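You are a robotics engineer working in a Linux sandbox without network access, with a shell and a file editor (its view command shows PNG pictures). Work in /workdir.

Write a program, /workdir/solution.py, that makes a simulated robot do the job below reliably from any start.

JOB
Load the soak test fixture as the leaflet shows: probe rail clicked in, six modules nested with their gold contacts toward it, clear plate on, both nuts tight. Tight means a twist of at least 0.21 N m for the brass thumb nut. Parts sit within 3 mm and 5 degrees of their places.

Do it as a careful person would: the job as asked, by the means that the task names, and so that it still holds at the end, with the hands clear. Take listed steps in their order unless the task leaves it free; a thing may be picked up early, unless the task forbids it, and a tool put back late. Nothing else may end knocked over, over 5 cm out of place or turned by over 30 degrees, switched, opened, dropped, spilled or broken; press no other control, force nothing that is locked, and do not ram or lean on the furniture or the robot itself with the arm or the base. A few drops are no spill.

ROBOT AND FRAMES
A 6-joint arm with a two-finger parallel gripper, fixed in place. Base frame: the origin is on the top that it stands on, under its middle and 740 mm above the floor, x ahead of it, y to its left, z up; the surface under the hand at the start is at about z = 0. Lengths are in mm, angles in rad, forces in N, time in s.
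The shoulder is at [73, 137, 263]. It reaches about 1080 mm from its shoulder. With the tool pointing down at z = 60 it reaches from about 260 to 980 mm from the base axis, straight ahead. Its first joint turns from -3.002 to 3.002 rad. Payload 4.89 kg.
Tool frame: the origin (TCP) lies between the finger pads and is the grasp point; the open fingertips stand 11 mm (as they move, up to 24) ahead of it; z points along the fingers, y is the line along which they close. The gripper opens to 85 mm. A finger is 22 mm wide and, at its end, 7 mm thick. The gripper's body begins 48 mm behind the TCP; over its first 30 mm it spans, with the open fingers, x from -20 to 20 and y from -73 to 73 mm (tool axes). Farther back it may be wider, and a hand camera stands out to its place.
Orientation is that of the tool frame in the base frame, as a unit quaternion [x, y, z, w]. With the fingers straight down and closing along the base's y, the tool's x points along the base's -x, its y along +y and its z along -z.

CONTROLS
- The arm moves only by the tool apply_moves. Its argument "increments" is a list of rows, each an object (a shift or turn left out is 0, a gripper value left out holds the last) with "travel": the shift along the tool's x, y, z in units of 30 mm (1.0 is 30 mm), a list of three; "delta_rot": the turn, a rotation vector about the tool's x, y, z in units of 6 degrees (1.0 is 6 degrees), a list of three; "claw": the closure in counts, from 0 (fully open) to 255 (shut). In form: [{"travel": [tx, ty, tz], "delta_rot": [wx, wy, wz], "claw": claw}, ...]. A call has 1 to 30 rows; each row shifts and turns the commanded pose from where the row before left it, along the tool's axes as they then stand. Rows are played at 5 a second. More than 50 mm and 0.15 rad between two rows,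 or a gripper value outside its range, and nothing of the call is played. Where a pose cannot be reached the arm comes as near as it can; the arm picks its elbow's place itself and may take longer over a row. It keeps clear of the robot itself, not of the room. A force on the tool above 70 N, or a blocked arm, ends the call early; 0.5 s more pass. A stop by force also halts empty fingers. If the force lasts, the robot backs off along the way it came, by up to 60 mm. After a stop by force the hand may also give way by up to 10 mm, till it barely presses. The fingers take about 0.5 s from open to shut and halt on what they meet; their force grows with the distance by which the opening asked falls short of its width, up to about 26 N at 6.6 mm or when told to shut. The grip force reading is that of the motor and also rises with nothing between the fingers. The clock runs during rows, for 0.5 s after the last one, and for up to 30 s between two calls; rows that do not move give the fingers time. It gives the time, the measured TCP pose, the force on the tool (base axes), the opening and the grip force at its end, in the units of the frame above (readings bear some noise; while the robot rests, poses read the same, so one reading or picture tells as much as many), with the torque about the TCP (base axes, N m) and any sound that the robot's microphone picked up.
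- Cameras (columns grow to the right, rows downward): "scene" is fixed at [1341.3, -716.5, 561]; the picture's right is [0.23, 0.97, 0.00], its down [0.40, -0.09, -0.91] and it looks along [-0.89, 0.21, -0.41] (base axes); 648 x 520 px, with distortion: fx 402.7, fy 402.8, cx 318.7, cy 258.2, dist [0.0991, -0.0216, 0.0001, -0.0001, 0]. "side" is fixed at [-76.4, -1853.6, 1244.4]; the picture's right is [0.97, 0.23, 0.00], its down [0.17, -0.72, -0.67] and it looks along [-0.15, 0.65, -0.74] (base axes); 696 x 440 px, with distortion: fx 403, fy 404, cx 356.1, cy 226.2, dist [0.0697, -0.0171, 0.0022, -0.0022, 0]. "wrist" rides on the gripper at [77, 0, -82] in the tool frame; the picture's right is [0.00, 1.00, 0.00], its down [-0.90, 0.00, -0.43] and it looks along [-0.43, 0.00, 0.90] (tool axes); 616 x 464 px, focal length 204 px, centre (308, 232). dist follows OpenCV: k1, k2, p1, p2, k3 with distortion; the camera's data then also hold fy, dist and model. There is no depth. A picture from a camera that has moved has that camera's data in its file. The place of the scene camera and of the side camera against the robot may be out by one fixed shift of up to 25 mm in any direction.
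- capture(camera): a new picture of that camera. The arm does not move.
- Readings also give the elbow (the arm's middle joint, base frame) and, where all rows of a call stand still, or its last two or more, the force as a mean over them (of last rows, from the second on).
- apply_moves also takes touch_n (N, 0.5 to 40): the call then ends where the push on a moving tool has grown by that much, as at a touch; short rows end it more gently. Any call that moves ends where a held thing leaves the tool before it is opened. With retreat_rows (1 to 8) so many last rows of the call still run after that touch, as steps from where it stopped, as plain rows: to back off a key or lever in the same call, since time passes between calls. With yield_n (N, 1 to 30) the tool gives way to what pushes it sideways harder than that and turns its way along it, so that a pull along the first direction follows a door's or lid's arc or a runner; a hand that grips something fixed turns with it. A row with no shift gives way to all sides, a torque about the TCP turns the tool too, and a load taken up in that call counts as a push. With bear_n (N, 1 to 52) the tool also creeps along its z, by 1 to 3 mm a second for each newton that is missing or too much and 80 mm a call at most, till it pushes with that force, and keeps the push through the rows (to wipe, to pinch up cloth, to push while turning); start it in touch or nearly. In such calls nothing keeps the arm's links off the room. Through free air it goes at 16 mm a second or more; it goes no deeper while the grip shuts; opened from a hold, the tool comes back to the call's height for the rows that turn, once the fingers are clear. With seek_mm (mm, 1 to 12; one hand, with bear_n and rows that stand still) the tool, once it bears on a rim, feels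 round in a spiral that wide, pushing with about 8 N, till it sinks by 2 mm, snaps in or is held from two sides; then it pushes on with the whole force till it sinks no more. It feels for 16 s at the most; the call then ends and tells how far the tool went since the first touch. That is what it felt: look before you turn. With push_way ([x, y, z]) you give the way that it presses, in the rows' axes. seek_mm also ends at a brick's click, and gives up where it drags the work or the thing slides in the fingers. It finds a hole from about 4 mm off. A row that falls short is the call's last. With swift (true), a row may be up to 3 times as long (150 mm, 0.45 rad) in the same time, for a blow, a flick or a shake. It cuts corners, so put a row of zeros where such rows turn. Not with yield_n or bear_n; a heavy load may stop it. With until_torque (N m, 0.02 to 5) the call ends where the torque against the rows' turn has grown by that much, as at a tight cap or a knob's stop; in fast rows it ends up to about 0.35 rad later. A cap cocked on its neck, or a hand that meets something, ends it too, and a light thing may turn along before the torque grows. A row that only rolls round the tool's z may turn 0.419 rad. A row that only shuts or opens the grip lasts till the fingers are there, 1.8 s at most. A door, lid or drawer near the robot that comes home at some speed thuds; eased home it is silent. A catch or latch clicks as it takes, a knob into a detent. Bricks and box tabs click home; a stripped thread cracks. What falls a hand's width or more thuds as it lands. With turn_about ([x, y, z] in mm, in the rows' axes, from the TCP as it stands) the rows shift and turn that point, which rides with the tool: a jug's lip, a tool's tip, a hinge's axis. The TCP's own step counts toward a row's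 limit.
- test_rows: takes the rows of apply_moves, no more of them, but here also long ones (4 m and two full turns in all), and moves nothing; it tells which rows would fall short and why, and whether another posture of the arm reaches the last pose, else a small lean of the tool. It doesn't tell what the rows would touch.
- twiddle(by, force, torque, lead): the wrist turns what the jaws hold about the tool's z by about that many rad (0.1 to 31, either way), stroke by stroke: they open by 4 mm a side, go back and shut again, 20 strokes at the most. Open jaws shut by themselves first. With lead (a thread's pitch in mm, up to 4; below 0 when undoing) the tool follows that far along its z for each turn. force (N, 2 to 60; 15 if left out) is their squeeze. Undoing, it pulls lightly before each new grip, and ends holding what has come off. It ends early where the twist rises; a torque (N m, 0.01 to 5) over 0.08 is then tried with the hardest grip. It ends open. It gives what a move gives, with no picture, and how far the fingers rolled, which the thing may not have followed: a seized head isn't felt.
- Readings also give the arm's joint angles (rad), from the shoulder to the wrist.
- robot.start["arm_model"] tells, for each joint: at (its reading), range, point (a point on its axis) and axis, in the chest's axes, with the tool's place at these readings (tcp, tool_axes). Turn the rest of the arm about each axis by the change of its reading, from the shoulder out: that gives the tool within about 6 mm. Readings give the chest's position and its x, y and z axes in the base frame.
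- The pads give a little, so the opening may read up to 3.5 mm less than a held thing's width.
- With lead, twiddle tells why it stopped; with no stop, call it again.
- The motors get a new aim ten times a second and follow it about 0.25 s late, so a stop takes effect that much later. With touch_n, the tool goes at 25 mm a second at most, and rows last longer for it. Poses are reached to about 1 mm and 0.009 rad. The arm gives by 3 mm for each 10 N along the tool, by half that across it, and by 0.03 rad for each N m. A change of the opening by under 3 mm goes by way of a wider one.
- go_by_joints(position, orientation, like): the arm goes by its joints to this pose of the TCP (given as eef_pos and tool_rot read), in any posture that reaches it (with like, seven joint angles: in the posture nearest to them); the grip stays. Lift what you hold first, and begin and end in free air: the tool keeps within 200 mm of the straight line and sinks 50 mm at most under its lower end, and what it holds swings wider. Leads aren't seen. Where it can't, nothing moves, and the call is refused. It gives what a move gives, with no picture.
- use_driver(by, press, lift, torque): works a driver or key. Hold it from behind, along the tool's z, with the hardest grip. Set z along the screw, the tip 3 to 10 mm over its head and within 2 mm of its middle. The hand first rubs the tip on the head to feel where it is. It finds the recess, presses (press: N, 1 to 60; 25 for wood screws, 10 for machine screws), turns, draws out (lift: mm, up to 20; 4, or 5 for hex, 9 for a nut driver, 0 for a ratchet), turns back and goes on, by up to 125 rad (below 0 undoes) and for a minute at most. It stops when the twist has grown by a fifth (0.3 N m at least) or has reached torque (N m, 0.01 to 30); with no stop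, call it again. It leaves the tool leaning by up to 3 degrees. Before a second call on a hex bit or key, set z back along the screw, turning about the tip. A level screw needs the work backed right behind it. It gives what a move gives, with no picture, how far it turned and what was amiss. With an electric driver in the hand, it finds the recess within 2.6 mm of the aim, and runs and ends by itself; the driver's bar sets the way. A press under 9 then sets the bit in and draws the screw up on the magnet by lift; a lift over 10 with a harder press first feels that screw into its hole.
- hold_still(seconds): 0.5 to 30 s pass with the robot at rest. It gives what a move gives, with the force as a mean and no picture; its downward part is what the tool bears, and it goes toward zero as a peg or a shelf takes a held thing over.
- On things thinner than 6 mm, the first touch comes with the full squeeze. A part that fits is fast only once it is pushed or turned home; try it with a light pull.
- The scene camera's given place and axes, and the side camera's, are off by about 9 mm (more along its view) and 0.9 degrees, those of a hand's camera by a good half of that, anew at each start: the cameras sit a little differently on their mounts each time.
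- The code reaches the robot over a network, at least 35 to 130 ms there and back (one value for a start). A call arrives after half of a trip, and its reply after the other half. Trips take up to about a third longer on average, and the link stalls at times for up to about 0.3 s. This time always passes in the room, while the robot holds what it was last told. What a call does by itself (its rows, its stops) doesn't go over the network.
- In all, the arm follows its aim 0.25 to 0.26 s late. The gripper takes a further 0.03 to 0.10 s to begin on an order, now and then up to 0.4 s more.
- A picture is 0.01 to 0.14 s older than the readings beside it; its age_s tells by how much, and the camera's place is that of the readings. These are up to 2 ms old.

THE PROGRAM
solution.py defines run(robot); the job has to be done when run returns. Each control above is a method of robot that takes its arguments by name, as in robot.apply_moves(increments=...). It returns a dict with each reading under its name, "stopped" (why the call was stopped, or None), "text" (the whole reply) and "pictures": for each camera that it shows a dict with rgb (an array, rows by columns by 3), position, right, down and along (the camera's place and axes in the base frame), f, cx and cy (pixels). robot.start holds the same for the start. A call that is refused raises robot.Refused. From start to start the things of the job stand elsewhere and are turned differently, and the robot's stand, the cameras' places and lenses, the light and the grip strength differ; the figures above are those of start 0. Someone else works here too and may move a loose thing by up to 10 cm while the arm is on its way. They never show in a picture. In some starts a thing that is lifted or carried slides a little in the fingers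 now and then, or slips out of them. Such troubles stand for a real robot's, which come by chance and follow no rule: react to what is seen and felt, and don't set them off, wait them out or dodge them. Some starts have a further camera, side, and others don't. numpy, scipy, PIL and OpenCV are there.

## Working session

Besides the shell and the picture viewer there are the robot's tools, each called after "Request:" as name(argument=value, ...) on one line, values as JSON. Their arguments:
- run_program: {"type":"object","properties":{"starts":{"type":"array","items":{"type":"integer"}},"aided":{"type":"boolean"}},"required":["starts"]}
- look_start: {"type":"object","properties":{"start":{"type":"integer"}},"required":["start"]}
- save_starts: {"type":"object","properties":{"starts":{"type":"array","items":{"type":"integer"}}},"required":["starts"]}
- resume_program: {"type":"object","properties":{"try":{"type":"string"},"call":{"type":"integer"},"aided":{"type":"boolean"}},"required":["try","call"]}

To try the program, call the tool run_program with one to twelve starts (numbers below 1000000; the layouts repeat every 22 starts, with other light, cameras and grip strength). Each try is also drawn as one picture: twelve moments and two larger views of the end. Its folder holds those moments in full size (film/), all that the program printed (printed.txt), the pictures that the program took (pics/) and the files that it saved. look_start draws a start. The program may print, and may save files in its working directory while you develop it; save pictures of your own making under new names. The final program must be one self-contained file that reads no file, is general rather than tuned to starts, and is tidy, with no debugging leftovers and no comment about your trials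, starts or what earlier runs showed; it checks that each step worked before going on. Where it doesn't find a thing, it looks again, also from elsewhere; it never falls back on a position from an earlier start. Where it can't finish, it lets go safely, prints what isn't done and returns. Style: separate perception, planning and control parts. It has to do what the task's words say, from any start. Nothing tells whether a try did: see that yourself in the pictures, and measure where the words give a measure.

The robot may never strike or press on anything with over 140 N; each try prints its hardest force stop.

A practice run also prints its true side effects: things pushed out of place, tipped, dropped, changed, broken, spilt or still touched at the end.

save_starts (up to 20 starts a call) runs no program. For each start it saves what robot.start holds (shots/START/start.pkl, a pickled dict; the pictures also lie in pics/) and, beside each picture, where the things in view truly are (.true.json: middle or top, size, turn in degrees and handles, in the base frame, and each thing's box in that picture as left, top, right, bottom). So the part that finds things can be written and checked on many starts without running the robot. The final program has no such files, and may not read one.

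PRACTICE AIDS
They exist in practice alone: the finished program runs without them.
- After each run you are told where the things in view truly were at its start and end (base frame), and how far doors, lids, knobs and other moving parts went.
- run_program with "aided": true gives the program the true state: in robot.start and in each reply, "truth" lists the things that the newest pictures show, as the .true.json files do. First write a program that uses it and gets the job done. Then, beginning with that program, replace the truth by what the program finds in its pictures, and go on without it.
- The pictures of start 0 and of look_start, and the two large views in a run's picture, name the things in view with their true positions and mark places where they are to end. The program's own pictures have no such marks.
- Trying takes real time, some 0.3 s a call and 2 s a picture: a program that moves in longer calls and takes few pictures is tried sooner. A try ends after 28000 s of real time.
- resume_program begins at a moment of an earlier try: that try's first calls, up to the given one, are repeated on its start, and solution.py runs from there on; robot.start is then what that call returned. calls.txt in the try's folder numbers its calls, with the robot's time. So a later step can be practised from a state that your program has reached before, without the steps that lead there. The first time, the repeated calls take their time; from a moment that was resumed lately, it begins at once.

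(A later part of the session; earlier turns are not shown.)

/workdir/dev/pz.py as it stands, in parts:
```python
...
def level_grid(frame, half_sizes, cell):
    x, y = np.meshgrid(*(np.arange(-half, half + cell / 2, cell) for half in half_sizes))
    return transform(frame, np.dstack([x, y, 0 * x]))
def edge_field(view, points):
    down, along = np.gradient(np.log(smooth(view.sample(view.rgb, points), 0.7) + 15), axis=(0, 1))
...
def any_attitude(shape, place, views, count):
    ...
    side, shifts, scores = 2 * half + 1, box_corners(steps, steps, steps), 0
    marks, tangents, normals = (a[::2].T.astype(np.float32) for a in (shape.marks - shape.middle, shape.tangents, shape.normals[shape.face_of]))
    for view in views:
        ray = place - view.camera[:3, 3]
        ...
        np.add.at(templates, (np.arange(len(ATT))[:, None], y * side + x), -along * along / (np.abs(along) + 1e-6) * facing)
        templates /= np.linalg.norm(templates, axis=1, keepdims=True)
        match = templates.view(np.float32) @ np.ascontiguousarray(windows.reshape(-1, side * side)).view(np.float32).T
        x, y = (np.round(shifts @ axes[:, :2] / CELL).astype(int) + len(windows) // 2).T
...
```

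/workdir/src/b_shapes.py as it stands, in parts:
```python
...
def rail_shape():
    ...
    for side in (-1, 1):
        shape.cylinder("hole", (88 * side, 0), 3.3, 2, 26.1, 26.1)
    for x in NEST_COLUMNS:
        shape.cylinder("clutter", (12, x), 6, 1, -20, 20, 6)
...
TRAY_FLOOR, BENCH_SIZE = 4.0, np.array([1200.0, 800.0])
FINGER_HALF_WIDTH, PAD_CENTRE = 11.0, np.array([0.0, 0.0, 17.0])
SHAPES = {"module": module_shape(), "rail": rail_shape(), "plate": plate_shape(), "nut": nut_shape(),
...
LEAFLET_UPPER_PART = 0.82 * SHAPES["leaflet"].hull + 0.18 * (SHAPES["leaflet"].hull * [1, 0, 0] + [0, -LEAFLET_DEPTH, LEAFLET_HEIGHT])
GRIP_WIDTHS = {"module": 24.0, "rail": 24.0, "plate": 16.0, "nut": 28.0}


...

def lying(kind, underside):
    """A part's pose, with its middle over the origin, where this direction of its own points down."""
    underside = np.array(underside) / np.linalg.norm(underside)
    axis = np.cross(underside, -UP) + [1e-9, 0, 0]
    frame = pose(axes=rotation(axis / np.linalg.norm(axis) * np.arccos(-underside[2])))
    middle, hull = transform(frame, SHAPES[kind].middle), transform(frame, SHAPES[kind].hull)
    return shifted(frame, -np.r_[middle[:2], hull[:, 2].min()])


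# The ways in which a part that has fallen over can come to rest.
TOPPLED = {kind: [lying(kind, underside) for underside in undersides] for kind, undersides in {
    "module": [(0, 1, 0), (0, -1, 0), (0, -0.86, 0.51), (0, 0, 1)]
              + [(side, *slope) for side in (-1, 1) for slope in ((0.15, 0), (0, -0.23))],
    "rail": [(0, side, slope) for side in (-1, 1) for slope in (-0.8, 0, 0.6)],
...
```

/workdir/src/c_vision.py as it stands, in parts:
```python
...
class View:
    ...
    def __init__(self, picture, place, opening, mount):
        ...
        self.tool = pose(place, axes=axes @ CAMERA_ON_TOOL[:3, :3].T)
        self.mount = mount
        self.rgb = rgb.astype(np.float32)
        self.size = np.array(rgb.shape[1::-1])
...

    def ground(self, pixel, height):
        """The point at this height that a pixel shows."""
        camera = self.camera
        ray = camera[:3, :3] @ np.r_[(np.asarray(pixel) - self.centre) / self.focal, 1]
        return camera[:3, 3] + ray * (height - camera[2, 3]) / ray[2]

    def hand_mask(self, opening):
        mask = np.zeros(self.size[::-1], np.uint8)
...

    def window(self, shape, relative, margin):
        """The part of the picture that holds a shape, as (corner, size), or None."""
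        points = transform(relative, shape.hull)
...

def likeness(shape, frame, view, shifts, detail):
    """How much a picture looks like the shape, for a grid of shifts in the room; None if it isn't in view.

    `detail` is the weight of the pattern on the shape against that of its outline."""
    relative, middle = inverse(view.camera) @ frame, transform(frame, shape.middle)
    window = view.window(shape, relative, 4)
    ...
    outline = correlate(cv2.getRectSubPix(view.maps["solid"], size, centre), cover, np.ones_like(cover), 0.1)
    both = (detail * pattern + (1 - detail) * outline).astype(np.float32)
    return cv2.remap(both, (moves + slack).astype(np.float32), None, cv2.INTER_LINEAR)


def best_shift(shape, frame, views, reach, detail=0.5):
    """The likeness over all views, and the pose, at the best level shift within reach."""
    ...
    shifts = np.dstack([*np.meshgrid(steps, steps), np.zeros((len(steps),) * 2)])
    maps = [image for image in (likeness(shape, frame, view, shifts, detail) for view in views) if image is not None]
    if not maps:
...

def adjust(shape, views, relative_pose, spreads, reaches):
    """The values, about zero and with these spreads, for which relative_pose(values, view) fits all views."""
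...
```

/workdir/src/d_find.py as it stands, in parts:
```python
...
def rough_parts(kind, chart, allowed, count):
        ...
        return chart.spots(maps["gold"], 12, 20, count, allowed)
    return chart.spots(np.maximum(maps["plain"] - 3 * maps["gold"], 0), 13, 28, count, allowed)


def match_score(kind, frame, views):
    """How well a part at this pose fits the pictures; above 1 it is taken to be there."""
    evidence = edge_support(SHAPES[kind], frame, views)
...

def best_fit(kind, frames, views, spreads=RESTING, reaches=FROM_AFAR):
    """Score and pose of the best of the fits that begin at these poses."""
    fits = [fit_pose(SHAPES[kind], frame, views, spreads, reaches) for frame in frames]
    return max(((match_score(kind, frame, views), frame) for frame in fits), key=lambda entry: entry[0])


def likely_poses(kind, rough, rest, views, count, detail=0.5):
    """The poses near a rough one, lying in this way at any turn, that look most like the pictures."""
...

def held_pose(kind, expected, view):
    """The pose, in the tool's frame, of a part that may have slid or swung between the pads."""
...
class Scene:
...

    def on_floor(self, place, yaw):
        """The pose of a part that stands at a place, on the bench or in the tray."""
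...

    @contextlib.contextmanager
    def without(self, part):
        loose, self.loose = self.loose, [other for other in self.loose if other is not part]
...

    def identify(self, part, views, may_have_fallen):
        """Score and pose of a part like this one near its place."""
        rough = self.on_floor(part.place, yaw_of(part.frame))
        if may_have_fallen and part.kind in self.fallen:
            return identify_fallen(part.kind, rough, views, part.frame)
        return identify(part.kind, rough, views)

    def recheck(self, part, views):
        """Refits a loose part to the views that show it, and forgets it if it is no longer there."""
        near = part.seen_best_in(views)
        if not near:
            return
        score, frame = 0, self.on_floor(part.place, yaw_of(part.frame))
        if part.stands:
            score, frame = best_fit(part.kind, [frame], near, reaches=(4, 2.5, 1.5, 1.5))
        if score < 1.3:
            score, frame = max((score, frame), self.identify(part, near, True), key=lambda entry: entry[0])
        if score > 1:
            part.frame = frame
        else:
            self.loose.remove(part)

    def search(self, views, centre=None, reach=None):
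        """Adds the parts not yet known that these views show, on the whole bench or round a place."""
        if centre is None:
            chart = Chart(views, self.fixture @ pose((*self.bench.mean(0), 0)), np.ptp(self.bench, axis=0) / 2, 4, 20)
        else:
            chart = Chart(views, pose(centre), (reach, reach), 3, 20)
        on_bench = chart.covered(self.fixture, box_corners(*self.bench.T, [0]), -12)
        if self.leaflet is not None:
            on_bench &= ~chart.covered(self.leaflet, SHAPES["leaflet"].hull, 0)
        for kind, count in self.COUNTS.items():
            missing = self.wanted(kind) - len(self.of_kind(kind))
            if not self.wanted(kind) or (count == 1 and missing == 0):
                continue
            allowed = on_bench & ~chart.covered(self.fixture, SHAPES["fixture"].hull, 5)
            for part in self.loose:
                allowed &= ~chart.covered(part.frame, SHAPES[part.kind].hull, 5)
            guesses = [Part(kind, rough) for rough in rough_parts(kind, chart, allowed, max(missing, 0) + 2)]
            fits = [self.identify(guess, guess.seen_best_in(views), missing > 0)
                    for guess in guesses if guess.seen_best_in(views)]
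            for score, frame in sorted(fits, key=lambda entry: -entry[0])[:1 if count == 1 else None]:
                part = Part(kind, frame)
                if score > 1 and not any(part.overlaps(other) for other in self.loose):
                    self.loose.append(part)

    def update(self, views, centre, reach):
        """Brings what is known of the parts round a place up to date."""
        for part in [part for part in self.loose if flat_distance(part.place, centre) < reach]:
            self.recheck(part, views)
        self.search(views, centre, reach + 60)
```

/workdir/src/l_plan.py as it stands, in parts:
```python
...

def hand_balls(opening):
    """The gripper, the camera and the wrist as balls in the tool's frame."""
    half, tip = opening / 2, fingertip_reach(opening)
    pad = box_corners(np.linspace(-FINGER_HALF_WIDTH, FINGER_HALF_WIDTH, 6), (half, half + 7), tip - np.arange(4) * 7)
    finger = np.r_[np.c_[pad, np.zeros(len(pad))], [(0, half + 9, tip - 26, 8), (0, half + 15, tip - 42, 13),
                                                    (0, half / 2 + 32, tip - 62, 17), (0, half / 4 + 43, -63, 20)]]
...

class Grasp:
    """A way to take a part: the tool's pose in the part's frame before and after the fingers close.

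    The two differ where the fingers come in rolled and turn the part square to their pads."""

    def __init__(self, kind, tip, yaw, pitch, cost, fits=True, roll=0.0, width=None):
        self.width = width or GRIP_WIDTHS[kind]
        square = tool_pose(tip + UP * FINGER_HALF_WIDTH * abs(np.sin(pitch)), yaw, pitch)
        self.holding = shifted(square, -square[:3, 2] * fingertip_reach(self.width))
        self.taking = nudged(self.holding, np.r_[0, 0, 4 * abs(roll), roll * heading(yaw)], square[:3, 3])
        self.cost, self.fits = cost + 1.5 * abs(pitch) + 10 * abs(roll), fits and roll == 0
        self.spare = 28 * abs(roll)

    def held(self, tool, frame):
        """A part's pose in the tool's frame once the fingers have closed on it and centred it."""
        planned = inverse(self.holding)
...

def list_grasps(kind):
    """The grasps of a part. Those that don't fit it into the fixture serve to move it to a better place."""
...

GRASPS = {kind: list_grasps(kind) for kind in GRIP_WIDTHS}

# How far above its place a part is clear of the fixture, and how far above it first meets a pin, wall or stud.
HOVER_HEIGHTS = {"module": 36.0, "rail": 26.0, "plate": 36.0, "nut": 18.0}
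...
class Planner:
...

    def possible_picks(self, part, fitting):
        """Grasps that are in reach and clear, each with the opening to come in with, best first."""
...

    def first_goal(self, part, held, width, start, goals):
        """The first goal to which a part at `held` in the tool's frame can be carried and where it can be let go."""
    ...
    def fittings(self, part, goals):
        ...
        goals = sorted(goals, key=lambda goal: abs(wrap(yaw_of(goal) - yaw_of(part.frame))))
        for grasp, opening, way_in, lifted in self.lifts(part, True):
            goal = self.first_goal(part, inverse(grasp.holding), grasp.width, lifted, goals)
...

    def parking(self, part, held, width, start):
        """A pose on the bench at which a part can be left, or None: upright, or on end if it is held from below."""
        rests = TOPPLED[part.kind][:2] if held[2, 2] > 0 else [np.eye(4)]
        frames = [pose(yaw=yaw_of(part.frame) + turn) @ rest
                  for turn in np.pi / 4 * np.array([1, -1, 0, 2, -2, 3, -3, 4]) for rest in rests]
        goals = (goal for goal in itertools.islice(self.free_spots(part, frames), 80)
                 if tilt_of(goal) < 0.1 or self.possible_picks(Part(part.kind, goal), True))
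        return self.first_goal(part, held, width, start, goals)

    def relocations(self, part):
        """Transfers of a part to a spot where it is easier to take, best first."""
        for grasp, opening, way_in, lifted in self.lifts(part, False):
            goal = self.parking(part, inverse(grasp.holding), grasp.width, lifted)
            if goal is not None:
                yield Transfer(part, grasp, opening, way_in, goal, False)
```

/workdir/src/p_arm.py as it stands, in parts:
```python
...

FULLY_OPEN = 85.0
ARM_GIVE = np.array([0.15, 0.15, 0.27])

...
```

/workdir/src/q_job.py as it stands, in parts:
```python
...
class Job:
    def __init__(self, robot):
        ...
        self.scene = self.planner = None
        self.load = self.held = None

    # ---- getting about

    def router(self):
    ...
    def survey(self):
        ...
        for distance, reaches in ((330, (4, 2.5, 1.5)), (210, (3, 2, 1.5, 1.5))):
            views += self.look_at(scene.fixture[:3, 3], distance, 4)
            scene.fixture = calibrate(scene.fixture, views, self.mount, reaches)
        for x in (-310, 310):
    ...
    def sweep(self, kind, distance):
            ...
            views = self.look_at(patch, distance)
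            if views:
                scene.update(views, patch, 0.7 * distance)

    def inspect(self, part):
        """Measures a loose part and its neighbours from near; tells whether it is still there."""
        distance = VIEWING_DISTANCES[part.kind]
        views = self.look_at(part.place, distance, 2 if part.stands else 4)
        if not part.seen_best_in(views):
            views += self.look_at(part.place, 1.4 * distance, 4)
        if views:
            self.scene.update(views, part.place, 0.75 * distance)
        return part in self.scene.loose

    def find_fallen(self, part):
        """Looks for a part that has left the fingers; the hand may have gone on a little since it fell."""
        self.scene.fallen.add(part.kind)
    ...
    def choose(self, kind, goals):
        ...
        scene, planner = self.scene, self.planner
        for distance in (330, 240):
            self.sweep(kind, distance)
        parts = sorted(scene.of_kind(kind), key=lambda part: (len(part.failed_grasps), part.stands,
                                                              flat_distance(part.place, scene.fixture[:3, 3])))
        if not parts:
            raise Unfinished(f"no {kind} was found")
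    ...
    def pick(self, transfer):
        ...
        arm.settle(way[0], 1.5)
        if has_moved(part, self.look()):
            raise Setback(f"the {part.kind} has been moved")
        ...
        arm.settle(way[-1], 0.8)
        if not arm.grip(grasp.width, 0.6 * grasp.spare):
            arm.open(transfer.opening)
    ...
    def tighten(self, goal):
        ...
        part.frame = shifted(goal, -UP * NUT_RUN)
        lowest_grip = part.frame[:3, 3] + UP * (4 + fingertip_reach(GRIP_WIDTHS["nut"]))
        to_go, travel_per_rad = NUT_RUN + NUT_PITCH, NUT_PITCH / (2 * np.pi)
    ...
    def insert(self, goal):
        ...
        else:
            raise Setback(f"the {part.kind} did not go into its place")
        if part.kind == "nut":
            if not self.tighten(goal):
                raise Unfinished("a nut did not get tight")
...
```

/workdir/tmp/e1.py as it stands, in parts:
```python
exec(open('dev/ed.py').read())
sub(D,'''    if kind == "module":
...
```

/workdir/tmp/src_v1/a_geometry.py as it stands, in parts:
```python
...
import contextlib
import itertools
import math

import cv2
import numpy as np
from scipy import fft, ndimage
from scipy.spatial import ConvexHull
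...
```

```bash
cd /workdir; cat > tmp/v3.py <<'E'
import sys; sys.path.insert(0,'/workdir/dev'); sys.argv=['',0.3,1.2]
from pz import *
from tf import fallen_cases
B=fallen_cases(['024_start1','024_start11','024_start4','023_start10']); ims=[]
for n in (7,9,10):
    f,k,V,S=B[n]; V=V[:3]
    for v in V: v.earlier=None
    p=np.r_[np.array(k[0][:2])+[5,-4],18]; rough=S.on_floor(p,0)
    s,good=identify_fallen('module',rough,V,rough); R=any_attitude(sh,p,V,400)
    ang=[np.degrees(np.linalg.norm(rotation_vector(inverse(good)@f))) for f in R]
    print(n,k,round(s,2),[(i,round(a),round(np.linalg.norm(transform(R[i],sh.middle)-k[0]))) for i,a in enumerate(ang) if a<22][:5],np.round(ang[:12]))
    for v in V: ims+=[cv2.resize(overlay(v,sh,fr,4),(220,220)) for fr in (good,R[0])]
mont(ims,6,'tmp/a.png')
E
python tmp/v3.py
```

```text
7 ((692.0, -183.0, 20.0), 90, 8.0) 1.39 [(64, 7, 8), (115, 13, 7), (321, 12, 4)] [139. 178. 138. 178. 179. 179. 147. 125. 144. 168. 171. 179.]
9 ((700.0, -173.0, 20.0), 90, 40.0) 1.5 [(47, 6, 2), (161, 17, 9), (266, 12, 6), (351, 21, 12)] [172. 132. 177. 112. 115. 146. 140. 105. 180. 179. 160. 177.]
10 ((661.0, -213.0, 20.0), 90, 43.0) 1.57 [(91, 15, 4), (171, 13, 15), (295, 11, 3)] [126. 155. 154. 178. 126. 157. 128. 133. 122. 142. 134. 124.]
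```

View /workdir/tmp/a.png

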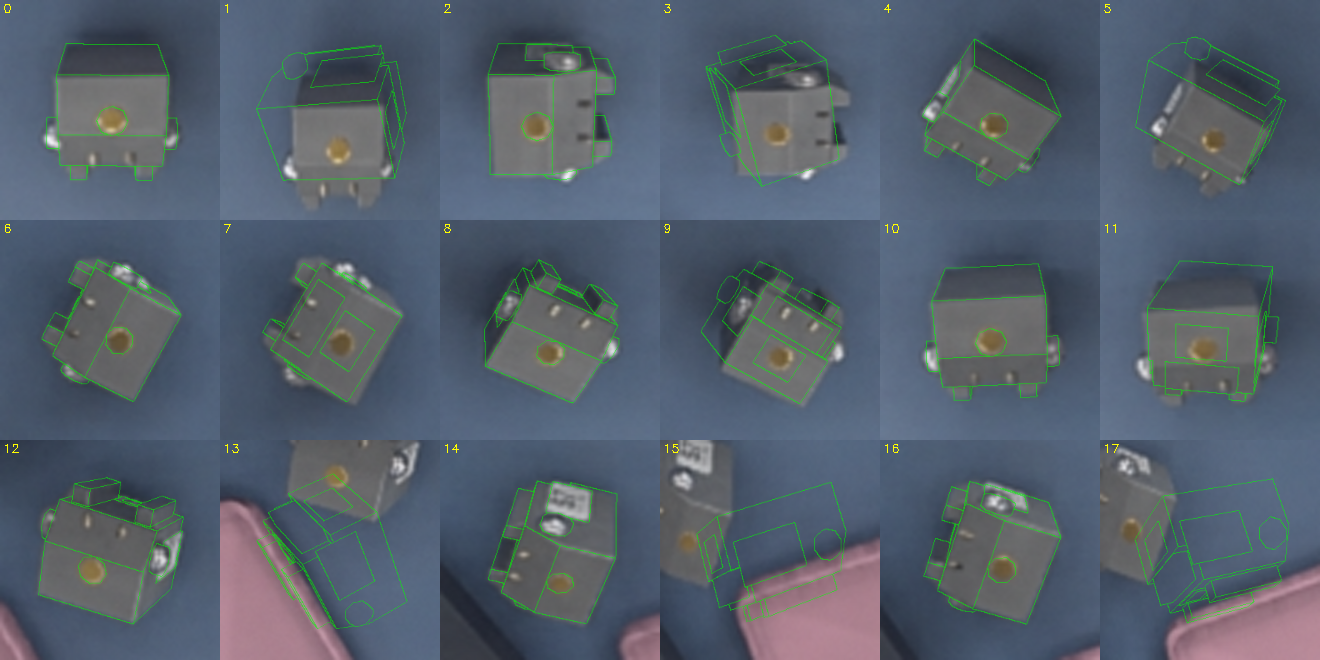

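```bash
cd /workdir; python - <<'E'
exec(open('dev/ed.py').read())
sub('dev/pz.py','''    marks, tangents, normals = (a[::2].T.astype(np.float32) for a in (shape.marks - shape.middle, shape.tangents, shape.normals[shape.face_of]))
''','''    normals = shape.normals[shape.face_of]
    outer = np.max(shape.hull @ normals.T, axis=0) < np.sum(shape.marks * normals, axis=1) + 5
    marks, tangents, normals = (a[outer].T.astype(np.float32) for a in (shape.marks - shape.middle, shape.tangents, normals))
''')
sub('dev/pz.py','''        templates /= np.linalg.norm(templates, axis=1, keepdims=True)
''','''        templates /= np.maximum(np.abs(templates), CAP)
        templates /= np.linalg.norm(templates, axis=1, keepdims=True)
''')
sub('dev/pz.py','CELL=2','CELL=2; CAP=float(sys.argv[3])')
E
export OMP_NUM_THREADS=1 OPENBLAS_NUM_THREADS=1; for cap in 100 1; do python dev/pz.py 0.3 1.2 $cap | sed 's/[0-9.]* none [0-9.]* | //g; s/([0-9.,]*)//g'; done
```

```text
2919 1986
58.0 #1x2 0.74 1/1 6+6s | 58.2 #11x4 0.77 1/1 | 59.0 #1x4 0.56 1/-0 | 59.1 #2x3 0.61 1/1 | 60.1 #2x4 0.63 1/1 | 60.2 #8x7 0.65 1/1 | 61.0 #12x2 0.75 1/0 | 61.1 #1x3 0.82 1/1 | 61.2 #9x2 0.68 1/1 | 64.1 #2x5 0.77 1/0 | 64.2 #21x3 0.68 1/0 | 65.0 #22x5 0.77 1/1 | 65.1 #6x4 0.66 1/-1 | 65.2 #10x1 0.78 1/-0 | 66.0 #3x3 0.75 1/-0 | 66.1 #13x3 0.70 1/2
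b0 #2x4 0.73 1/-0 | b1 #2x6 0.78 1/1 | b2 #5x4 0.75 1/1 | b3 #22x3 0.81 1/-0 | b4 #5x7 0.84 1/-2 | b5 #13x7 0.79 1/1 | b6 #0x1 0.65 1/-3 | b7 #1x2 0.58 0/0 | b8 #18x6 0.73 3/19 | b9 #0x2 0.63 1/1 | b10 #13x1 0.66 1/-0 | b11 #8x4 0.71 1/-1
2919 1986
58.0 #1x2 0.74 1/1 7+8s | 58.2 #9x4 0.77 1/1 | 59.0 #4x4 0.56 1/-0 | 59.1 #8x5 0.61 1/1 | 60.1 #13x7 0.64 1/1 | 60.2 #17x7 0.65 1/1 | 61.0 #16x4 0.75 1/0 | 61.1 #5x3 0.82 1/1 | 61.2 #2x3 0.68 1/1 | 64.1 #2x5 0.77 1/0 | 64.2 #7x4 0.68 1/0 | 65.0 #13x7 0.77 1/1 | 65.1 #4x4 0.66 1/-1 | 65.2 #2x2 0.78 1/-0 | 66.0 #3x4 0.75 1/-0 | 66.1 #5x4 0.70 1/2
b0 #0x4 0.73 1/0 | b1 #3x6 0.78 1/1 | b2 #7x4 0.75 1/1 | b3 #2x4 0.81 1/-0 | b4 #3x9 0.84 1/-2 | b5 #10x8 0.79 1/1 | b6 #5x6 0.68 1/-2 | b7 #1x2 0.58 0/0 | b8 #7x7 0.73 3/19 | b9 #17x3 0.64 1/1 | b10 #2x3 0.66 1/-0 | b11 #20x4 0.71 1/-1
```

```bash
cd /workdir; cp -r src tmp/src_before_fallen; grep -n "ground(" src/*.py | cut -c1-80; cat > tmp/e2.py <<'E'
exec(open('dev/ed.py').read())
A='src/a_geometry.py'
sub(A,'''def box_corners(x, y, z):
    return np.array([(a, b, c) for a in x for b in y for c in z], float)
''','''def box_corners(x, y, z):
    return np.array([(a, b, c) for a in x for b in y for c in z], float)


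def plane_grid(frame, half_sizes, cell):
    """A grid of points in a frame's x-y plane, with rows along its x."""
    x, y = np.meshgrid(*(np.arange(-half, half + cell / 2, cell) for half in half_sizes))
    return transform(frame, np.dstack([x, y, 0 * x]))


def turn_down(direction):
    """The least rotation that makes a direction point down."""
    direction = np.array(direction) / np.linalg.norm(direction)
    axis = np.cross(direction, -UP) + [1e-9, 0, 0]
    return rotation(axis / np.linalg.norm(axis) * np.arccos(-direction[2]))


def all_attitudes(step):
    """Rotations spread evenly over all that there are, about a step apart."""
    count = int(4 * np.pi / step ** 2)
    heights, turns = 1 - (2 * np.arange(count) + 1) / count, np.arange(count) * np.pi * (3 - np.sqrt(5))
    tilts = [turn_down(np.sqrt(1 - z * z) * heading(turn) + z * UP) for z, turn in zip(heights, turns)]
    return np.array([rotation(UP * yaw) @ tilt for tilt in tilts for yaw in np.arange(0, 2 * np.pi, step)])
''')
# ---- shapes
sub(B,'''        shape.cylinder("hole", (88 * side, 0), 3.3, 2, 26.1, 26.1)
''','''        shape.cylinder("hole", (88 * side, 0), 3.3, 2, -0.1, 26.1)
''')
s=open(B).read(); i=s.index('def lying(')
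s=s[:i]+'''def lying(kind, underside):
    """A part's pose, with its middle over the origin, where this direction of its own points down."""
    frame = pose(axes=turn_down(underside))
    middle, hull = transform(frame, SHAPES[kind].middle), transform(frame, SHAPES[kind].hull)
    return shifted(frame, -np.r_[middle[:2], hull[:, 2].min()])


# The ways in which a part can be left on the bench, the handiest first: upright, on end, on a side, upside down.
RESTS = {kind: [np.eye(4)] + [lying(kind, underside) for underside in undersides] for kind, undersides in {
    "module": [(0, 1, 0), (0, -1, 0), (1, 0.15, 0), (-1, 0.15, 0), (0, 0, 1)],
    "rail": [(1, 0, 0), (-1, 0, 0), (0, 0, 1)], "plate": [], "nut": []}.items()}
RAIL_OVERTURNED = lying("rail", UP)
'''
open(B,'w').write(s)
sub(B,'''GRIP_WIDTHS = {"module": 24.0, "rail": 24.0, "plate": 16.0, "nut": 28.0}
''','''GRIP_SIZES = {"module": (24, 39.5, 28), "rail": (198, 24, 26), "plate": (78, 16, 24), "nut": (28, 28, 14)}
''')
# ---- vision
sub(C,'''        self.mount = mount
''','''        self.mount, self.earlier = mount, None
''')
sub(C,'''    def ground(self, pixel, height):
        """The point at this height that a pixel shows."""
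        camera = self.camera
        ray = camera[:3, :3] @ np.r_[(np.asarray(pixel) - self.centre) / self.focal, 1]
        return camera[:3, 3] + ray * (height - camera[2, 3]) / ray[2]

''','')
sub(C,'''    def window(self, shape, relative, margin):
''','''    def borders(self, points):
        """The borders seen on a grid of points, as complex numbers that turn twice as fast as a border's normal."""
        down, along = np.gradient(np.log(smooth(self.sample(self.rgb, points), 0.7) + 15), axis=(0, 1))
        field = np.mean((along + 1j * down) ** 2, axis=2)
        field *= ramp(np.sqrt(np.abs(field)), 0.012, 0.05) / (np.abs(field) + 1e-12) * self.sample(self.clear, points)
        if self.earlier is not None:
            field *= 1 - np.clip((field * self.earlier.borders(points).conj()).real / (np.abs(field) ** 2 + 1e-3), 0, 1)
        return field

    def compare(self, earlier, height):
        """Leaves out the borders that an earlier view from the same place shows too, and maps the new ones."""
        self.earlier, camera = earlier, self.camera
        pixels = np.dstack(np.meshgrid(*map(np.arange, self.size)))
        rays = np.dstack([(pixels - self.centre) / self.focal, np.ones(self.size[::-1])]) @ camera[:3, :3].T
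        points = camera[:3, 3] + rays * (height - camera[2, 3]) / np.minimum(rays[..., 2:], -0.05)
        self.maps["new"] = np.abs(self.borders(points)).astype(np.float32)

    def window(self, shape, relative, margin):
''')
sub(C,'''def adjust(shape, views,''','''def border_templates(shape, attitudes, distance, half, cell):
    """The borders that a shape shows from this distance along z in each attitude, as flattened square grids."""
    normals = shape.normals[shape.face_of]
    outer = np.max(shape.hull @ normals.T, axis=0) < np.sum(shape.marks * normals, axis=1) + 5
    at, along, outward = (attitudes.astype(np.float32) @ vectors[outer].T.astype(np.float32)
                          for vectors in (shape.marks - shape.middle, shape.tangents, normals))
    x, y = np.moveaxis(np.round(at[:, :2] / (1 + at[:, 2:] / distance) / cell).astype(int) + half, 1, 0)
    along = along[:, 0] + 1j * along[:, 1]
    templates = np.zeros((len(attitudes), (2 * half + 1) ** 2), np.complex64)
    np.add.at(templates, (np.arange(len(attitudes))[:, None], y * (2 * half + 1) + x),
              -along * along / (np.abs(along) + 1e-6) * (outward[:, 2] < -0.1))
    templates /= np.maximum(np.abs(templates), 1)
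    return templates / np.linalg.norm(templates, axis=1, keepdims=True)


def likely_attitudes(shape, place, views, count):
    """The poses of a small shape near a place, in any attitude, whose borders are most like those in the pictures."""
    half, cell, attitudes = 15, 2, all_attitudes(0.3)
    shifts, scores = box_corners(*[np.arange(-18, 19, cell)] * 3), 0
    for view in views:
        ray = place - view.camera[:3, 3]
        axes = turn_down(-ray).T
        field = ndimage.gaussian_filter(view.borders(plane_grid(pose(place, axes=axes), (62, 62), 1)), 1.2)
        windows = sliding_window_view(field[::cell, ::cell].astype(np.complex64), (2 * half + 1,) * 2)
        templates = border_templates(shape, axes.T @ attitudes, np.linalg.norm(ray), half, cell)
        matches = templates.view(np.float32) @ windows.reshape(len(windows) ** 2, -1).view(np.float32).T
        x, y = (np.round(shifts @ axes[:, :2] / cell).astype(int) + len(windows) // 2).T
        scores = scores + matches[:, y * len(windows) + x]
    return [pose(place + shifts[np.argmax(scores[i])] - attitudes[i] @ shape.middle, axes=attitudes[i])
            for i in np.argsort(-scores.max(axis=1))[:count]]


def adjust(shape, views,''')
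sub(A,'''import numpy as np
''','''import numpy as np
from numpy.lib.stride_tricks import sliding_window_view
''')
# ---- finding
sub(D,'''        x, y = np.meshgrid(*(np.arange(-half, half + cell / 2, cell) for half in half_sizes))
        self.points = transform(frame, np.dstack([x, y, 0 * x])) * [1, 1, 0] + UP * height
''','''        self.points = plane_grid(frame, half_sizes, cell) * [1, 1, 0] + UP * height
''')
sub(D,'''    return chart.spots(np.maximum(maps["plain"]''','''    if "new" in maps:
        return chart.spots(maps["new"], 17, 32, count, allowed)
    return chart.spots(np.maximum(maps["plain"]''')
s=open(D).read(); i=s.index('def likely_poses('); j=s.index('def held_pose(')
s=s[:i]+'''def identify_standing(kind, rough, views):
    """Score and exact pose of a part of this kind that stands near a rough pose."""
    if kind != "module":
        return best_fit(kind, [rough], views)
    guesses = [best_shift(SHAPES[kind], rough @ pose(yaw=yaw), views[:2], 12) for yaw in np.arange(18) * np.pi / 9]
    guesses.sort(key=lambda guess: -guess[0])
    return best_fit(kind, [frame for _, frame in guesses[:2]], views, reaches=(3, 2, 1.5))


def free_fits(kind, frames, views, reaches=(3, 2.5, 2, 1.5, 1.5)):
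    """Scores and poses, best first, of fits that begin at these poses and may end tilted or raised."""
    fits = [fit_pose(SHAPES[kind], frame, views, ANYHOW, reaches) for frame in frames]
    return sorted(((fallen_score(kind, frame, views), frame) for frame in fits), key=lambda entry: -entry[0])


def fallen_fits(part, views):
    """The same for a part that may have fallen over or may lean on something, near its supposed place."""
    shape = SHAPES[part.kind]
    if part.kind in ("module", "nut"):
        return free_fits(part.kind, likely_attitudes(shape, part.place, views, 24), views)
    rolls = (0, -0.45, 0.45, -0.9, 0.9, 1.5) if part.kind == "rail" else (0, -0.2, 0.2, -0.45, 0.45)
    starts = [pose(part.place + UP * rise, yaw_of(part.frame), rotation([0, pitch, 0]) @ rotation([roll, 0, 0]))
              @ pose(-shape.middle) for roll in rolls for pitch in (0, -0.1, 0.1, -0.22, 0.22) for rise in (0, 12)]
    return free_fits(part.kind, [frame for _, frame in free_fits(part.kind, starts, views, (6, 4, 3))[:6]], views)


'''+s[j:]
open(D,'w').write(s)
sub(D,'''def best_fit(kind, frames, views, spreads=RESTING, reaches=FROM_AFAR):
    """Score and pose of the best of the fits that begin at these poses."""
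    fits = [fit_pose(SHAPES[kind], frame, views, spreads, reaches) for frame in frames]
''','''def fallen_score(kind, frame, views):
    """The same for a part that may lie anyhow, and on anything."""
    return edge_support(SHAPES[kind], frame, views) / {"module": 0.42, "rail": 0.45, "plate": 0.35, "nut": 0.42}[kind]


def best_fit(kind, frames, views, reaches=FROM_AFAR):
    """Score and pose of the best of the upright fits that begin at these poses."""
    fits = [fit_pose(SHAPES[kind], frame, views, RESTING, reaches) for frame in frames]
''')
sub(D,'''above 1 it is taken to be there."""''','''above 1 it is taken to be there, above SURE it surely is."""''')
sub(D,'''def match_score(''','''SURE = 1.3


def match_score(''')
s=open(D).read(); i=s.index('    def identify(self, part'); j=s.index('    def search(self')
s=s[:i]+'''    def identify(self, part, views, may_have_fallen):
        """Score and pose of a part like this one near its place."""
        kind, standing = part.kind, (0.0, part.frame)
        if not self.on_fixture(part.place):
            standing = identify_standing(kind, self.on_floor(part.place, yaw_of(part.frame)), views)
        if standing[0] > SURE or not (may_have_fallen and kind in self.fallen):
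            return standing
        fits = (fit for fit in fallen_fits(part, views) if not any(map(Part(kind, fit[1]).overlaps, self.fitted)))
        score, frame = next(fits, standing)
        differs = tilt_of(frame) > 0.1 or frame[2, 3] > standing[1][2, 3] + 4
        if standing[0] > 1 and not (differs and score > fallen_score(kind, standing[1], views) + 0.2):
            return standing
        return score, frame

    def recheck(self, part, views):
        """Refits a loose part to the views that show it, and forgets it if it is no longer there."""
        near = part.seen_best_in(views)
        if not near:
            return
        if part.stands:
            score, frame = best_fit(part.kind, [self.on_floor(part.place, yaw_of(part.frame))], near, (4, 2.5, 1.5, 1.5))
        else:
            score, frame = free_fits(part.kind, [part.frame], near)[0]
        if score < SURE:
            score, frame = max((score, frame), self.identify(part, near, True), key=lambda entry: entry[0])
        if score > 1:
            part.frame = frame
        else:
            self.loose.remove(part)

    def adopt(self, kind, score, frame):
        """Adds a part to the loose ones if its fit is good and its place is free."""
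        part = Part(kind, frame)
        if score > 1 and not any(map(part.overlaps, self.loose)):
            self.loose.append(part)

'''+s[j:]
i=s.index('        for kind, count in self.COUNTS.items():'); j=s.index('    def update(')
s=s[:i]+'''        for kind, count in self.COUNTS.items():
            if not self.wanted(kind) or (count == 1 and not self.missing(kind)):
                continue
            allowed = on_bench & ~chart.covered(self.fixture, SHAPES["fixture"].hull, 5)
            for part in self.loose:
                allowed &= ~chart.covered(part.frame, SHAPES[part.kind].hull, 5)
            fits = []
            for rough in rough_parts(kind, chart, allowed, self.missing(kind) + 2):
                guess, sure = Part(kind, rough), sum(score > SURE for score, _ in fits)
                if guess.seen_best_in(views):
                    fits.append(self.identify(guess, guess.seen_best_in(views, 4), self.missing(kind) > sure))
            for fit in sorted(fits, key=lambda entry: -entry[0])[:1 if count == 1 else None]:
                self.adopt(kind, *fit)

    def search_fixture(self, kind, views):
        """Adds a part of this kind that has fallen on the fixture, if these views show one."""
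        best = 0.0, self.fixture
        for floor in (18, 58, 32, 46):
            chart = Chart(views, self.fixture, (280, 220), 3, floor + 1.5 * SHAPES[kind].middle[2])
            for rough in rough_parts(kind, chart, chart.covered(self.fixture, SHAPES["fixture"].hull, 12), 2):
                guess = Part(kind, shifted(rough, UP * floor))
                if best[0] < SURE and guess.seen_best_in(views):
                    best = max(best, self.identify(guess, guess.seen_best_in(views), True), key=lambda entry: entry[0])
        self.adopt(kind, *best)

'''+s[j:]
s=s.replace('guess.seen_best_in(views, 4)','guess.seen_best_in(views)')
open(D,'w').write(s)
sub(D,'''    def on_floor(self''','''    def on_fixture(self, place):
        return bool(np.all(np.abs(transform(inverse(self.fixture), place)[:2]) < (140, 78)))

    def on_floor(self''')
sub(D,'''    @contextlib.contextmanager
    def without(''','''    def missing(self, kind):
        return max(self.wanted(kind) - len(self.of_kind(kind)), 0)

    @contextlib.contextmanager
    def without(''')
sub(C,'''def likeness(shape, frame, view, shifts, detail):
    """How much a picture looks like the shape, for a grid of shifts in the room; None if it isn't in view.

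    `detail` is the weight of the pattern on the shape against that of its outline."""
''','''def likeness(shape, frame, view, shifts):
    """How much a picture looks like the shape, for a grid of shifts in the room; None if it isn't in view."""
''')
sub(C,'''    both = (detail * pattern + (1 - detail) * outline).astype(np.float32)
    return cv2.remap(both, (moves''','''    return cv2.remap(((pattern + outline) / 2).astype(np.float32), (moves''')
sub(C,'reach, detail=0.5):','reach):'); sub(C,'view, shifts, detail) for','view, shifts) for')
E
python tmp/e2.py; cat > dev/bx.py <<'E'
from tx import *
from multiprocessing import Pool
def err(p,t): return f"{np.linalg.norm(p.place-t['centre']):.0f}/{np.degrees(tilt_of(p.frame))-t['tilt']:.0f}"
def job(n):
    c=CASES[n]; V=[view_of(c['d'],i) for i in c['after']]; t=c['truth']; S=c['S']; S.fallen={'module'}; S.loose=[]; t0=time.time()
    for v,i in zip(V,c['before']): v.compare(view_of(c['d'],i),25)
    S.search_fixture('module',V); p=(S.loose+[None])[0]
    return f"{c['name']} {'T' if t else '-'} "+('none' if p is None else f"{fallen_score('module',p.frame,p.seen_best_in(V)):.2f} {err(p,t) if t else transform(inverse(S.fixture),p.place).round()}")+f' {time.time()-t0:.0f}s'
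def job2(n):
    f,k,V,S=BENCH[n]; V=V[:3]; S.fallen={'module'}; t0=time.time()
    s,fr=S.identify(Part('module',S.on_floor(np.array(k[0])+[4,-4,0],0)),V,True)
    return f"b{n} {s:.2f} {err(Part('module',fr),dict(centre=k[0],tilt=k[1]))} {time.time()-t0:.0f}s"
if __name__=='__main__':
    from tf import fallen_cases
    cv2.setNumThreads(1); CASES=fixture_cases(); BENCH=fallen_cases(['024_start1','024_start11','024_start4','023_start10'])
    with Pool(2) as p:
        print(' | '.join(p.map(job,range(len(CASES)),1)),flush=True); print(' | '.join(p.map(job2,range(len(BENCH)),1)))
E
sed -i 's/GRIP_WIDTHS\[kind\]/GRIP_SIZES[kind][1]/; s/in GRIP_WIDTHS}/in GRIP_SIZES}/' src/l_plan.py
export OMP_NUM_THREADS=1 OPENBLAS_NUM_THREADS=1; time python dev/bx.py
```

```text
src/c_vision.py:65:    def ground(self, pixel, height):
58.0 T 1.75 1/1 11s | 58.1 - none 1s | 58.2 T 1.82 1/1 10s | 59.0 T 1.41 1/1 6s | 59.1 T 1.44 1/1 9s | 59.2 - none 1s | 60.0 - 1.24 [-43. 113.  21.] 40s | 60.1 T 1.51 1/1 8s | 60.2 T 1.56 1/1 10s | 61.0 T 1.79 1/0 9s | 61.1 T 1.96 1/1 11s | 61.2 T 1.64 1/1 10s | 62.0 - none 37s | 62.1 - 1.66 [-15. 113.  21.] 11s | 62.2 - none 1s | 64.0 - none 1s | 64.1 T 1.83 1/0 12s | 64.2 T 1.62 1/0 10s | 65.0 T 1.82 1/1 11s | 65.1 T 1.57 1/-1 12s | 65.2 T 1.86 1/-0 11s | 66.0 T 1.78 1/-0 12s | 66.1 T 1.70 1/2 12s
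b0 1.75 1/0 10s | b1 1.86 1/1 9s | b2 1.78 1/1 9s | b3 1.92 1/-0 6s | b4 1.99 1/-2 8s | b5 1.94 1/1 8s | b6 1.60 1/-2 8s | b7 1.39 0/0 7s | b8 1.73 3/19 8s | b9 1.51 1/1 8s | b10 1.57 1/-0 8s | b11 1.64 1/-0 8s
real	3m21.677s
user	5m17.078s
sys	0m54.231s
```

```bash
cd /workdir; cat > tmp/e3.py <<'E'
exec(open('dev/ed.py').read())
A='src/a_geometry.py'
s=open(L).read(); i=s.index('class Grasp:'); j=s.index('    def held(self')
s=s[:i]+'''class Grasp:
    """A way to take a part: the tool's pose in the part's frame before and after the fingers close.

    The two differ where the fingers come in rolled and turn the part square to their pads.
    The fingertips' place and the angles are given for the part lying in some attitude."""

    def __init__(self, kind, attitude, tip, yaw, pitch, roll, cost):
        self.width = float(np.linalg.norm(heading(yaw + np.pi / 2) @ attitude[:3, :3] * GRIP_SIZES[kind]))
        square = tool_pose(tip + UP * FINGER_HALF_WIDTH * abs(np.sin(pitch)), yaw, pitch)
        holding = shifted(square, -square[:3, 2] * fingertip_reach(self.width))
        taking = nudged(holding, np.r_[0, 0, 4 * abs(roll), roll * heading(yaw)], square[:3, 3])
        self.holding, self.taking = inverse(attitude) @ holding, inverse(attitude) @ taking
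        self.cost, self.spare = cost + 1.5 * abs(pitch) + 10 * abs(roll), 28 * abs(roll)

'''+s[j:]
i=s.index('def list_grasps('); j=s.index('# How far above its place')
s=s[:i]+'''PITCHES = np.radians([0, 15, -15, 30, -30, 45, -45, 60, -60])
MOST_LEAN = 1.15

# Where the fingertips go on an upright part, the tool's yaw there, and a cost.
HOLDS = {"module": [((0, 7.5, 11.5), yaw, 0) for yaw in (np.pi / 2, -np.pi / 2)],
         "rail": [((x, 0, 12), yaw, 0.3) for x in (-30, 30) for yaw in (0, np.pi)],
         "plate": [((x, 0, 17), yaw, abs(x) / 15) for x in (0, -18, 18) for yaw in (0, np.pi)],
         "nut": [((0, 0, 3), yaw, 0) for yaw in np.arange(12) * np.pi / 6]}


def lean_of(tool):
    return np.arccos(np.clip(-tool[2, 2], -1, 1))


def rests_for(kind, held, width):
    """The numbers of the rests in which a part at `held` in the tool's frame can be set down."""
    tools, pads = [rest @ inverse(held) for rest in RESTS[kind]], pad_points(width + RELEASE_GAP, (-1, 1))
    return [number for number, tool in enumerate(tools) if lean_of(tool) < MOST_LEAN and transform(tool, pads)[:, 2].min() > 0.5]


@functools.cache
def fitting_grasps(kind):
    """The grasps with which a part can be put into the fixture."""
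    return [Grasp(kind, np.eye(4), tip, yaw, pitch, 0, cost)
            for tip, yaw, cost in HOLDS[kind] for pitch in PITCHES[:1 if kind == "nut" else None]]


@functools.cache
def moving_grasps(kind):
    """The grasps with which a part can be moved to a better place; they cost more the worse they let it rest."""
    holds = [(np.eye(4), *hold) for hold in HOLDS[kind]]
    if kind == "rail":
        holds += [(lying(kind, underside), (x, 0, 12), yaw, abs(x) / 100) for underside in (-UP, UP, (0, 1, 0), (0, -1, 0))
                  for x in (-30, 30, -82, 82, -88, 88) for yaw in (0, np.pi)]
    if kind == "module":
        holds += [(lying(kind, underside), offset * heading(yaw) + UP * height, yaw, 1 + abs(offset) / 16)
                  for underside in np.r_[np.eye(3), -np.eye(3)] for yaw in np.arange(4) * np.pi / 2 for offset in (0, -8, 8)
                  for height in (4, np.abs(underside) @ GRIP_SIZES[kind] - 15)]
    rolls = {"nut": [0], "plate": [0, 0.1, -0.1, 0.16, -0.16, 0.22, -0.22]}.get(kind, [0, 0.22, -0.22, 0.45, -0.45])
    grasps = []
    for (attitude, tip, yaw, cost), pitch in itertools.product(holds, PITCHES):
        square = Grasp(kind, attitude, tip, yaw, pitch, 0, cost)
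        for rest in rests_for(kind, inverse(square.holding), square.width)[:1]:
            grasps += [Grasp(kind, attitude, tip, yaw, pitch, roll, cost + 4 * rest) for roll in rolls]
    return grasps


'''+s[j:]
i=s.index('    def possible_picks('); j=s.index('    def first_goal(')
s=s[:i]+'''    def possible_picks(self, part, grasps):
        """Those of the grasps that are in reach and clear, each with the opening to come in with, best first."""
        def cost(grasp):
            return grasp.cost + 2.5 * max(0.0, lean_of(part.frame @ grasp.taking) - 0.8) + 0.6 * part.failed_grasps.count(grasp)

        def rated(grasp):
            def room(obstacles, opening):
                return Router(self.kinematics, obstacles, hand_balls(opening)).clearance(tool, joints, 0.6)

            tool = part.frame @ grasp.taking
            joints = self.kinematics.joints_for(tool)
            if joints is None or room(beside, grasp.width) < 1.5:
                return None
            openings = np.minimum(grasp.width + grasp.spare + np.array([20, 14, 10, 7]), FULLY_OPEN)
            rooms = [min(room(around, opening), 2.4) for opening in openings]
            narrower, cramped = int(np.argmax(rooms)), not self.kinematics.within_limits(joints)
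            rating = cost(grasp) + 0.4 * narrower + 2 * cramped + 0.02 * abs(joints[5])
            return (rating, grasp, openings[narrower]) if max(rooms) >= 1.5 else None

        around, beside = room_obstacles(self.scene), room_obstacles(self.scene, part)
        usable = [grasp for grasp in grasps
                  if lean_of(part.frame @ grasp.taking) < MOST_LEAN and part.failed_grasps.count(grasp) < 2]
        picks = filter(None, map(rated, sorted(usable, key=cost)))
        for _ in range(5):
            for _, grasp, opening in sorted(itertools.islice(picks, 14), key=lambda pick: pick[0]):
                yield grasp, opening

    def lifts(self, part, grasps):
        """The picks that the hand can get to and away from, each with its way in and the pose that the lift ends at."""
        for grasp, opening in self.possible_picks(part, grasps):
            tool = part.frame @ grasp.taking
            empty = self.router(opening).way_out(tool, backward=True)
            with self.scene.without(part):
                loaded = empty and self.router(grasp.width, part.kind, inverse(grasp.holding)).way_out(tool)
            if loaded:
                yield grasp, opening, empty[::-1], loaded[-1]

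'''+s[j:]
i=s.index('    def parking('); j=s.index('    def relocations(')
s=s[:i]+'''    def parking(self, part, held, width, start):
        """The handiest pose on the bench at which a part at `held` in the tool's frame can be left, or None."""
        def can_be_taken(goal):
            grasps = (fitting_grasps if number < 3 else moving_grasps)(part.kind)
            return number == 0 or any(self.possible_picks(Part(part.kind, goal), grasps))

        for number in rests_for(part.kind, held, width):
            rest = RESTS[part.kind][number]
            yaw = tool_yaw(start) - tool_yaw(rest @ inverse(held))
            frames = [pose(yaw=yaw + turn) @ rest for turn in np.pi / 4 * np.array([1, -1, 0, 2, -2, 3, -3, 4])]
            goals = filter(can_be_taken, itertools.islice(self.free_spots(part, frames), 80))
            goal = self.first_goal(part, held, width, start, goals)
            if goal is not None:
                return goal
        return None

'''+s[j:]
open(L,'w').write(s)
sub(L,'self.lifts(part, True)','self.lifts(part, fitting_grasps(part.kind))')
sub(L,'self.lifts(part, False)','self.lifts(part, moving_grasps(part.kind))')
sub(L,'''def hand_balls(opening):
    """The gripper, the camera and the wrist as balls in the tool's frame."""
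    half, tip = opening / 2, fingertip_reach(opening)
    pad = box_corners(np.linspace(-FINGER_HALF_WIDTH, FINGER_HALF_WIDTH, 6), (half, half + 7), tip - np.arange(4) * 7)
''','''def pad_points(opening, side):
    """Points all through the end of one finger, in the tool's frame."""
    return box_corners(np.linspace(-FINGER_HALF_WIDTH, FINGER_HALF_WIDTH, 6), side * (opening / 2 + np.array([0, 7])),
                       fingertip_reach(opening) - np.arange(4) * 7)


def hand_balls(opening):
    """The gripper, the camera and the wrist as balls in the tool's frame."""
    half, tip, pad = opening / 2, fingertip_reach(opening), pad_points(opening, 1)
''')
s=open(L).read(); i=s.index('def pad_points('); j=s.index('    finger = np.r_[np.c_[pad')
s=s[:i]+'''def hand_balls(opening):
    """The gripper, the camera and the wrist as balls in the tool's frame."""
    half, tip = opening / 2, fingertip_reach(opening)
    pad = box_corners(np.linspace(-FINGER_HALF_WIDTH, FINGER_HALF_WIDTH, 6), (half, half + 7), tip - np.arange(4) * 7)
'''+s[j:]
open(L,'w').write(s)
sub(L,'''    tools, pads = [rest @ inverse(held) for rest in RESTS[kind]], pad_points(width + RELEASE_GAP, (-1, 1))
    return [number for number, tool in enumerate(tools) if lean_of(tool) < MOST_LEAN and transform(tool, pads)[:, 2].min() > 0.5]
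''','''    tips = box_corners((-FINGER_HALF_WIDTH, FINGER_HALF_WIDTH), (-width / 2 - 14, width / 2 + 14), [fingertip_reach(width)])
    tools = [rest @ inverse(held) for rest in RESTS[kind]]
    return [number for number, tool in enumerate(tools) if lean_of(tool) < MOST_LEAN and transform(tool, tips)[:, 2].min() > 0.5]
''')
sub(A,'import itertools\n','import functools\nimport itertools\n')
sub(P,'FULLY_OPEN = 85.0\n','')
sub(B,'FINGER_HALF_WIDTH, PAD_CENTRE = 11.0, np.array([0.0, 0.0, 17.0])','FULLY_OPEN, FINGER_HALF_WIDTH, PAD_CENTRE = 85.0, 11.0, np.array([0.0, 0.0, 17.0])')
# ---- job
sub(Q,'GRIP_WIDTHS["nut"]','GRIP_SIZES["nut"][0]')
sub(Q,'''        self.load = self.held = None

    # ---- getting about''','''        self.load = self.held = None
        self.fixture_views = []

    # ---- getting about''')
sub(Q,'''            views += self.look_at(scene.fixture[:3, 3], distance, 4)
            scene.fixture''','''            self.fixture_views = self.look_at(scene.fixture[:3, 3], distance, 4)
            views += self.fixture_views
            scene.fixture''')
sub(Q,'''        if views:
            self.scene.update(views, place, 150)
''','''        if views:
            self.scene.update(views, place, 150)
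        self.search_fixture(part.kind)

    def search_fixture(self, kind):
        """Looks for a missing part on the fixture, from where the fixture was last seen in good order."""
        views = []
        for earlier in self.fixture_views:
            if self.scene.missing(kind) and self.travel([earlier.tool]):
                self.arm.settle(earlier.tool, 0.5)
                views.append(self.look())
                views[-1].compare(earlier, 25)
        if views:
            self.scene.search_fixture(kind, views)
''')
sub(Q,'''        for distance in (330, 240):
            self.sweep(kind, distance)
        parts = sorted(scene.of_kind(kind), key=lambda part: (len(part.failed_grasps), part.stands,
                                                              flat_distance(part.place, scene.fixture[:3, 3])))
''','''        if kind in scene.fallen and not scene.of_kind(kind):
            self.search_fixture(kind)
        for distance in (330, 240):
            self.sweep(kind, distance)
        parts = sorted(scene.of_kind(kind), key=lambda part: (not scene.on_fixture(part.place), len(part.failed_grasps),
                                                              part.stands, flat_distance(part.place, scene.fixture[:3, 3])))
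''')
sub(Q,'''        if has_moved(part, self.look()):''','''        if part.stands and has_moved(part, self.look()):''')
sub(Q,'0.6 * grasp.spare):','0.6 * grasp.spare + 4 * (not transfer.final)):')
sub(Q,'''        else:
            raise Setback(f"the {part.kind} did not go into its place")
''','''        else:
            if part.kind == "rail" and "rail" in self.scene.fallen:
                # It looks the same upside down, but then it does not click.
                self.held = self.held @ RAIL_OVERTURNED
            raise Setback(f"the {part.kind} did not go into its place")
''')
sub(Q,'''        distance = VIEWING_DISTANCES[part.kind]
        if any(is_in_place(part, self.look_at(part.place, stretch * distance, count))
               for stretch, count in ((1, 2), (1.15, 4))):
            return
''','''        views = self.look_at(self.scene.fixture[:3, 3] + UP * 25, 215, 4)
        if is_in_place(part, views) or any(is_in_place(part, self.look_at(part.place, stretch * VIEWING_DISTANCES[part.kind], 3))
                                           for stretch in (1, 1.2)):
            self.fixture_views = views
            return
''')
E
python tmp/e3.py; bash dev/build.sh dev
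cat > tmp/dt2.py <<'E'
import sys; sys.path.insert(0,'/workdir/dev')
from tx import *
import pickle
for k in GRIP_SIZES:
    t0=time.time(); print(k,len(fitting_grasps(k)),len(moving_grasps(k)),f'{time.time()-t0:.1f}s',end='; ')
print()
def chain(P,S,part,goals):
    out=[]
    for k in range(4):
        t0=time.time(); T=next(itertools.chain(P.fittings(part,goals),P.relocations(part)),None)
        if T is None: return out+[f'FAIL {time.time()-t0:.0f}s']
        g=T.grasp; out.append(f"l{np.degrees(lean_of(part.frame@g.taking)):.0f}w{g.width:.0f}+{T.opening-g.width:.0f}>{'fit' if T.final else round(np.degrees(tilt_of(T.goal)))}({time.time()-t0:.0f}s)")
        if T.final: break
        part.frame=T.goal
    return out
for c in fixture_cases()[int(sys.argv[1])::2]:
    t=c['truth']
    if not t: continue
    S=c['S']; S.fallen={'module'}; S.loose=[]; cache=f"/workdir/tmp/fx{c['name']}.pkl"
    try: fr=pickle.load(open(cache,'rb'))
    except Exception:
        V=[view_of(c['d'],i) for i in c['after']]
        for v,i in zip(V,c['before']): v.compare(view_of(c['d'],i),25)
        S.search_fixture('module',V); fr=S.loose[0].frame; pickle.dump(fr,open(cache,'wb'))
    part=Part('module',fr); S.loose=[part]; P=Planner(Kinematics(c['d']['start']),S)
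    goals=[S.fixture@g for g in job_steps()[len(S.fitted)][2]]
    print(c['name'],t['tilt'],*chain(P,S,part,goals),flush=True)
E
export OMP_NUM_THREADS=1 OPENBLAS_NUM_THREADS=1; python tmp/dt2.py 0 > tmp/o0 2>&1 & python tmp/dt2.py 1 > tmp/o1 2>&1; wait; cat tmp/o0; tail -n +2 tmp/o1
```

```text
2070 solution.py
module 18 6270 2.0s; rail 36 1980 0.6s; plate 54 378 0.1s; nut 12 108 0.1s; 
58.0 47 l48w24+20>fit(0s)
58.2 86 l31w40+20>90(1s) l31w40+20>0(1s) l0w24+20>fit(0s)
59.1 0 l1w24+20>fit(0s)
60.2 0 l1w24+20>fit(0s)
61.1 148 l44w24+20>90(1s) l45w24+20>fit(0s)
64.1 0 l0w24+20>fit(0s)
65.0 157 l31w24+26>180(7s) l30w24+20>90(1s) l45w24+20>0(1s) l0w24+20>fit(0s)
65.2 88 l7w28+20>90(1s) l0w28+20>90(1s) l60w24+14>fit(0s)
66.1 106 l41w28+20>90(1s) l60w24+20>fit(0s)
59.0 83 l39w40+20>90(1s) l31w40+20>90(11s) l31w40+20>0(1s) l0w24+20>fit(0s)
60.1 68 l10w40+26>0(3s) l0w24+20>fit(0s)
61.0 6 l6w24+20>fit(0s)
61.2 98 l22w28+20>90(1s) l60w24+20>fit(0s)
64.2 19 l6w24+26>0(1s) l0w24+20>fit(0s)
65.1 37 l9w40+20>0(3s) l0w24+20>fit(0s)
66.0 78 l50w28+20>90(3s) l60w24+20>fit(0s)
```

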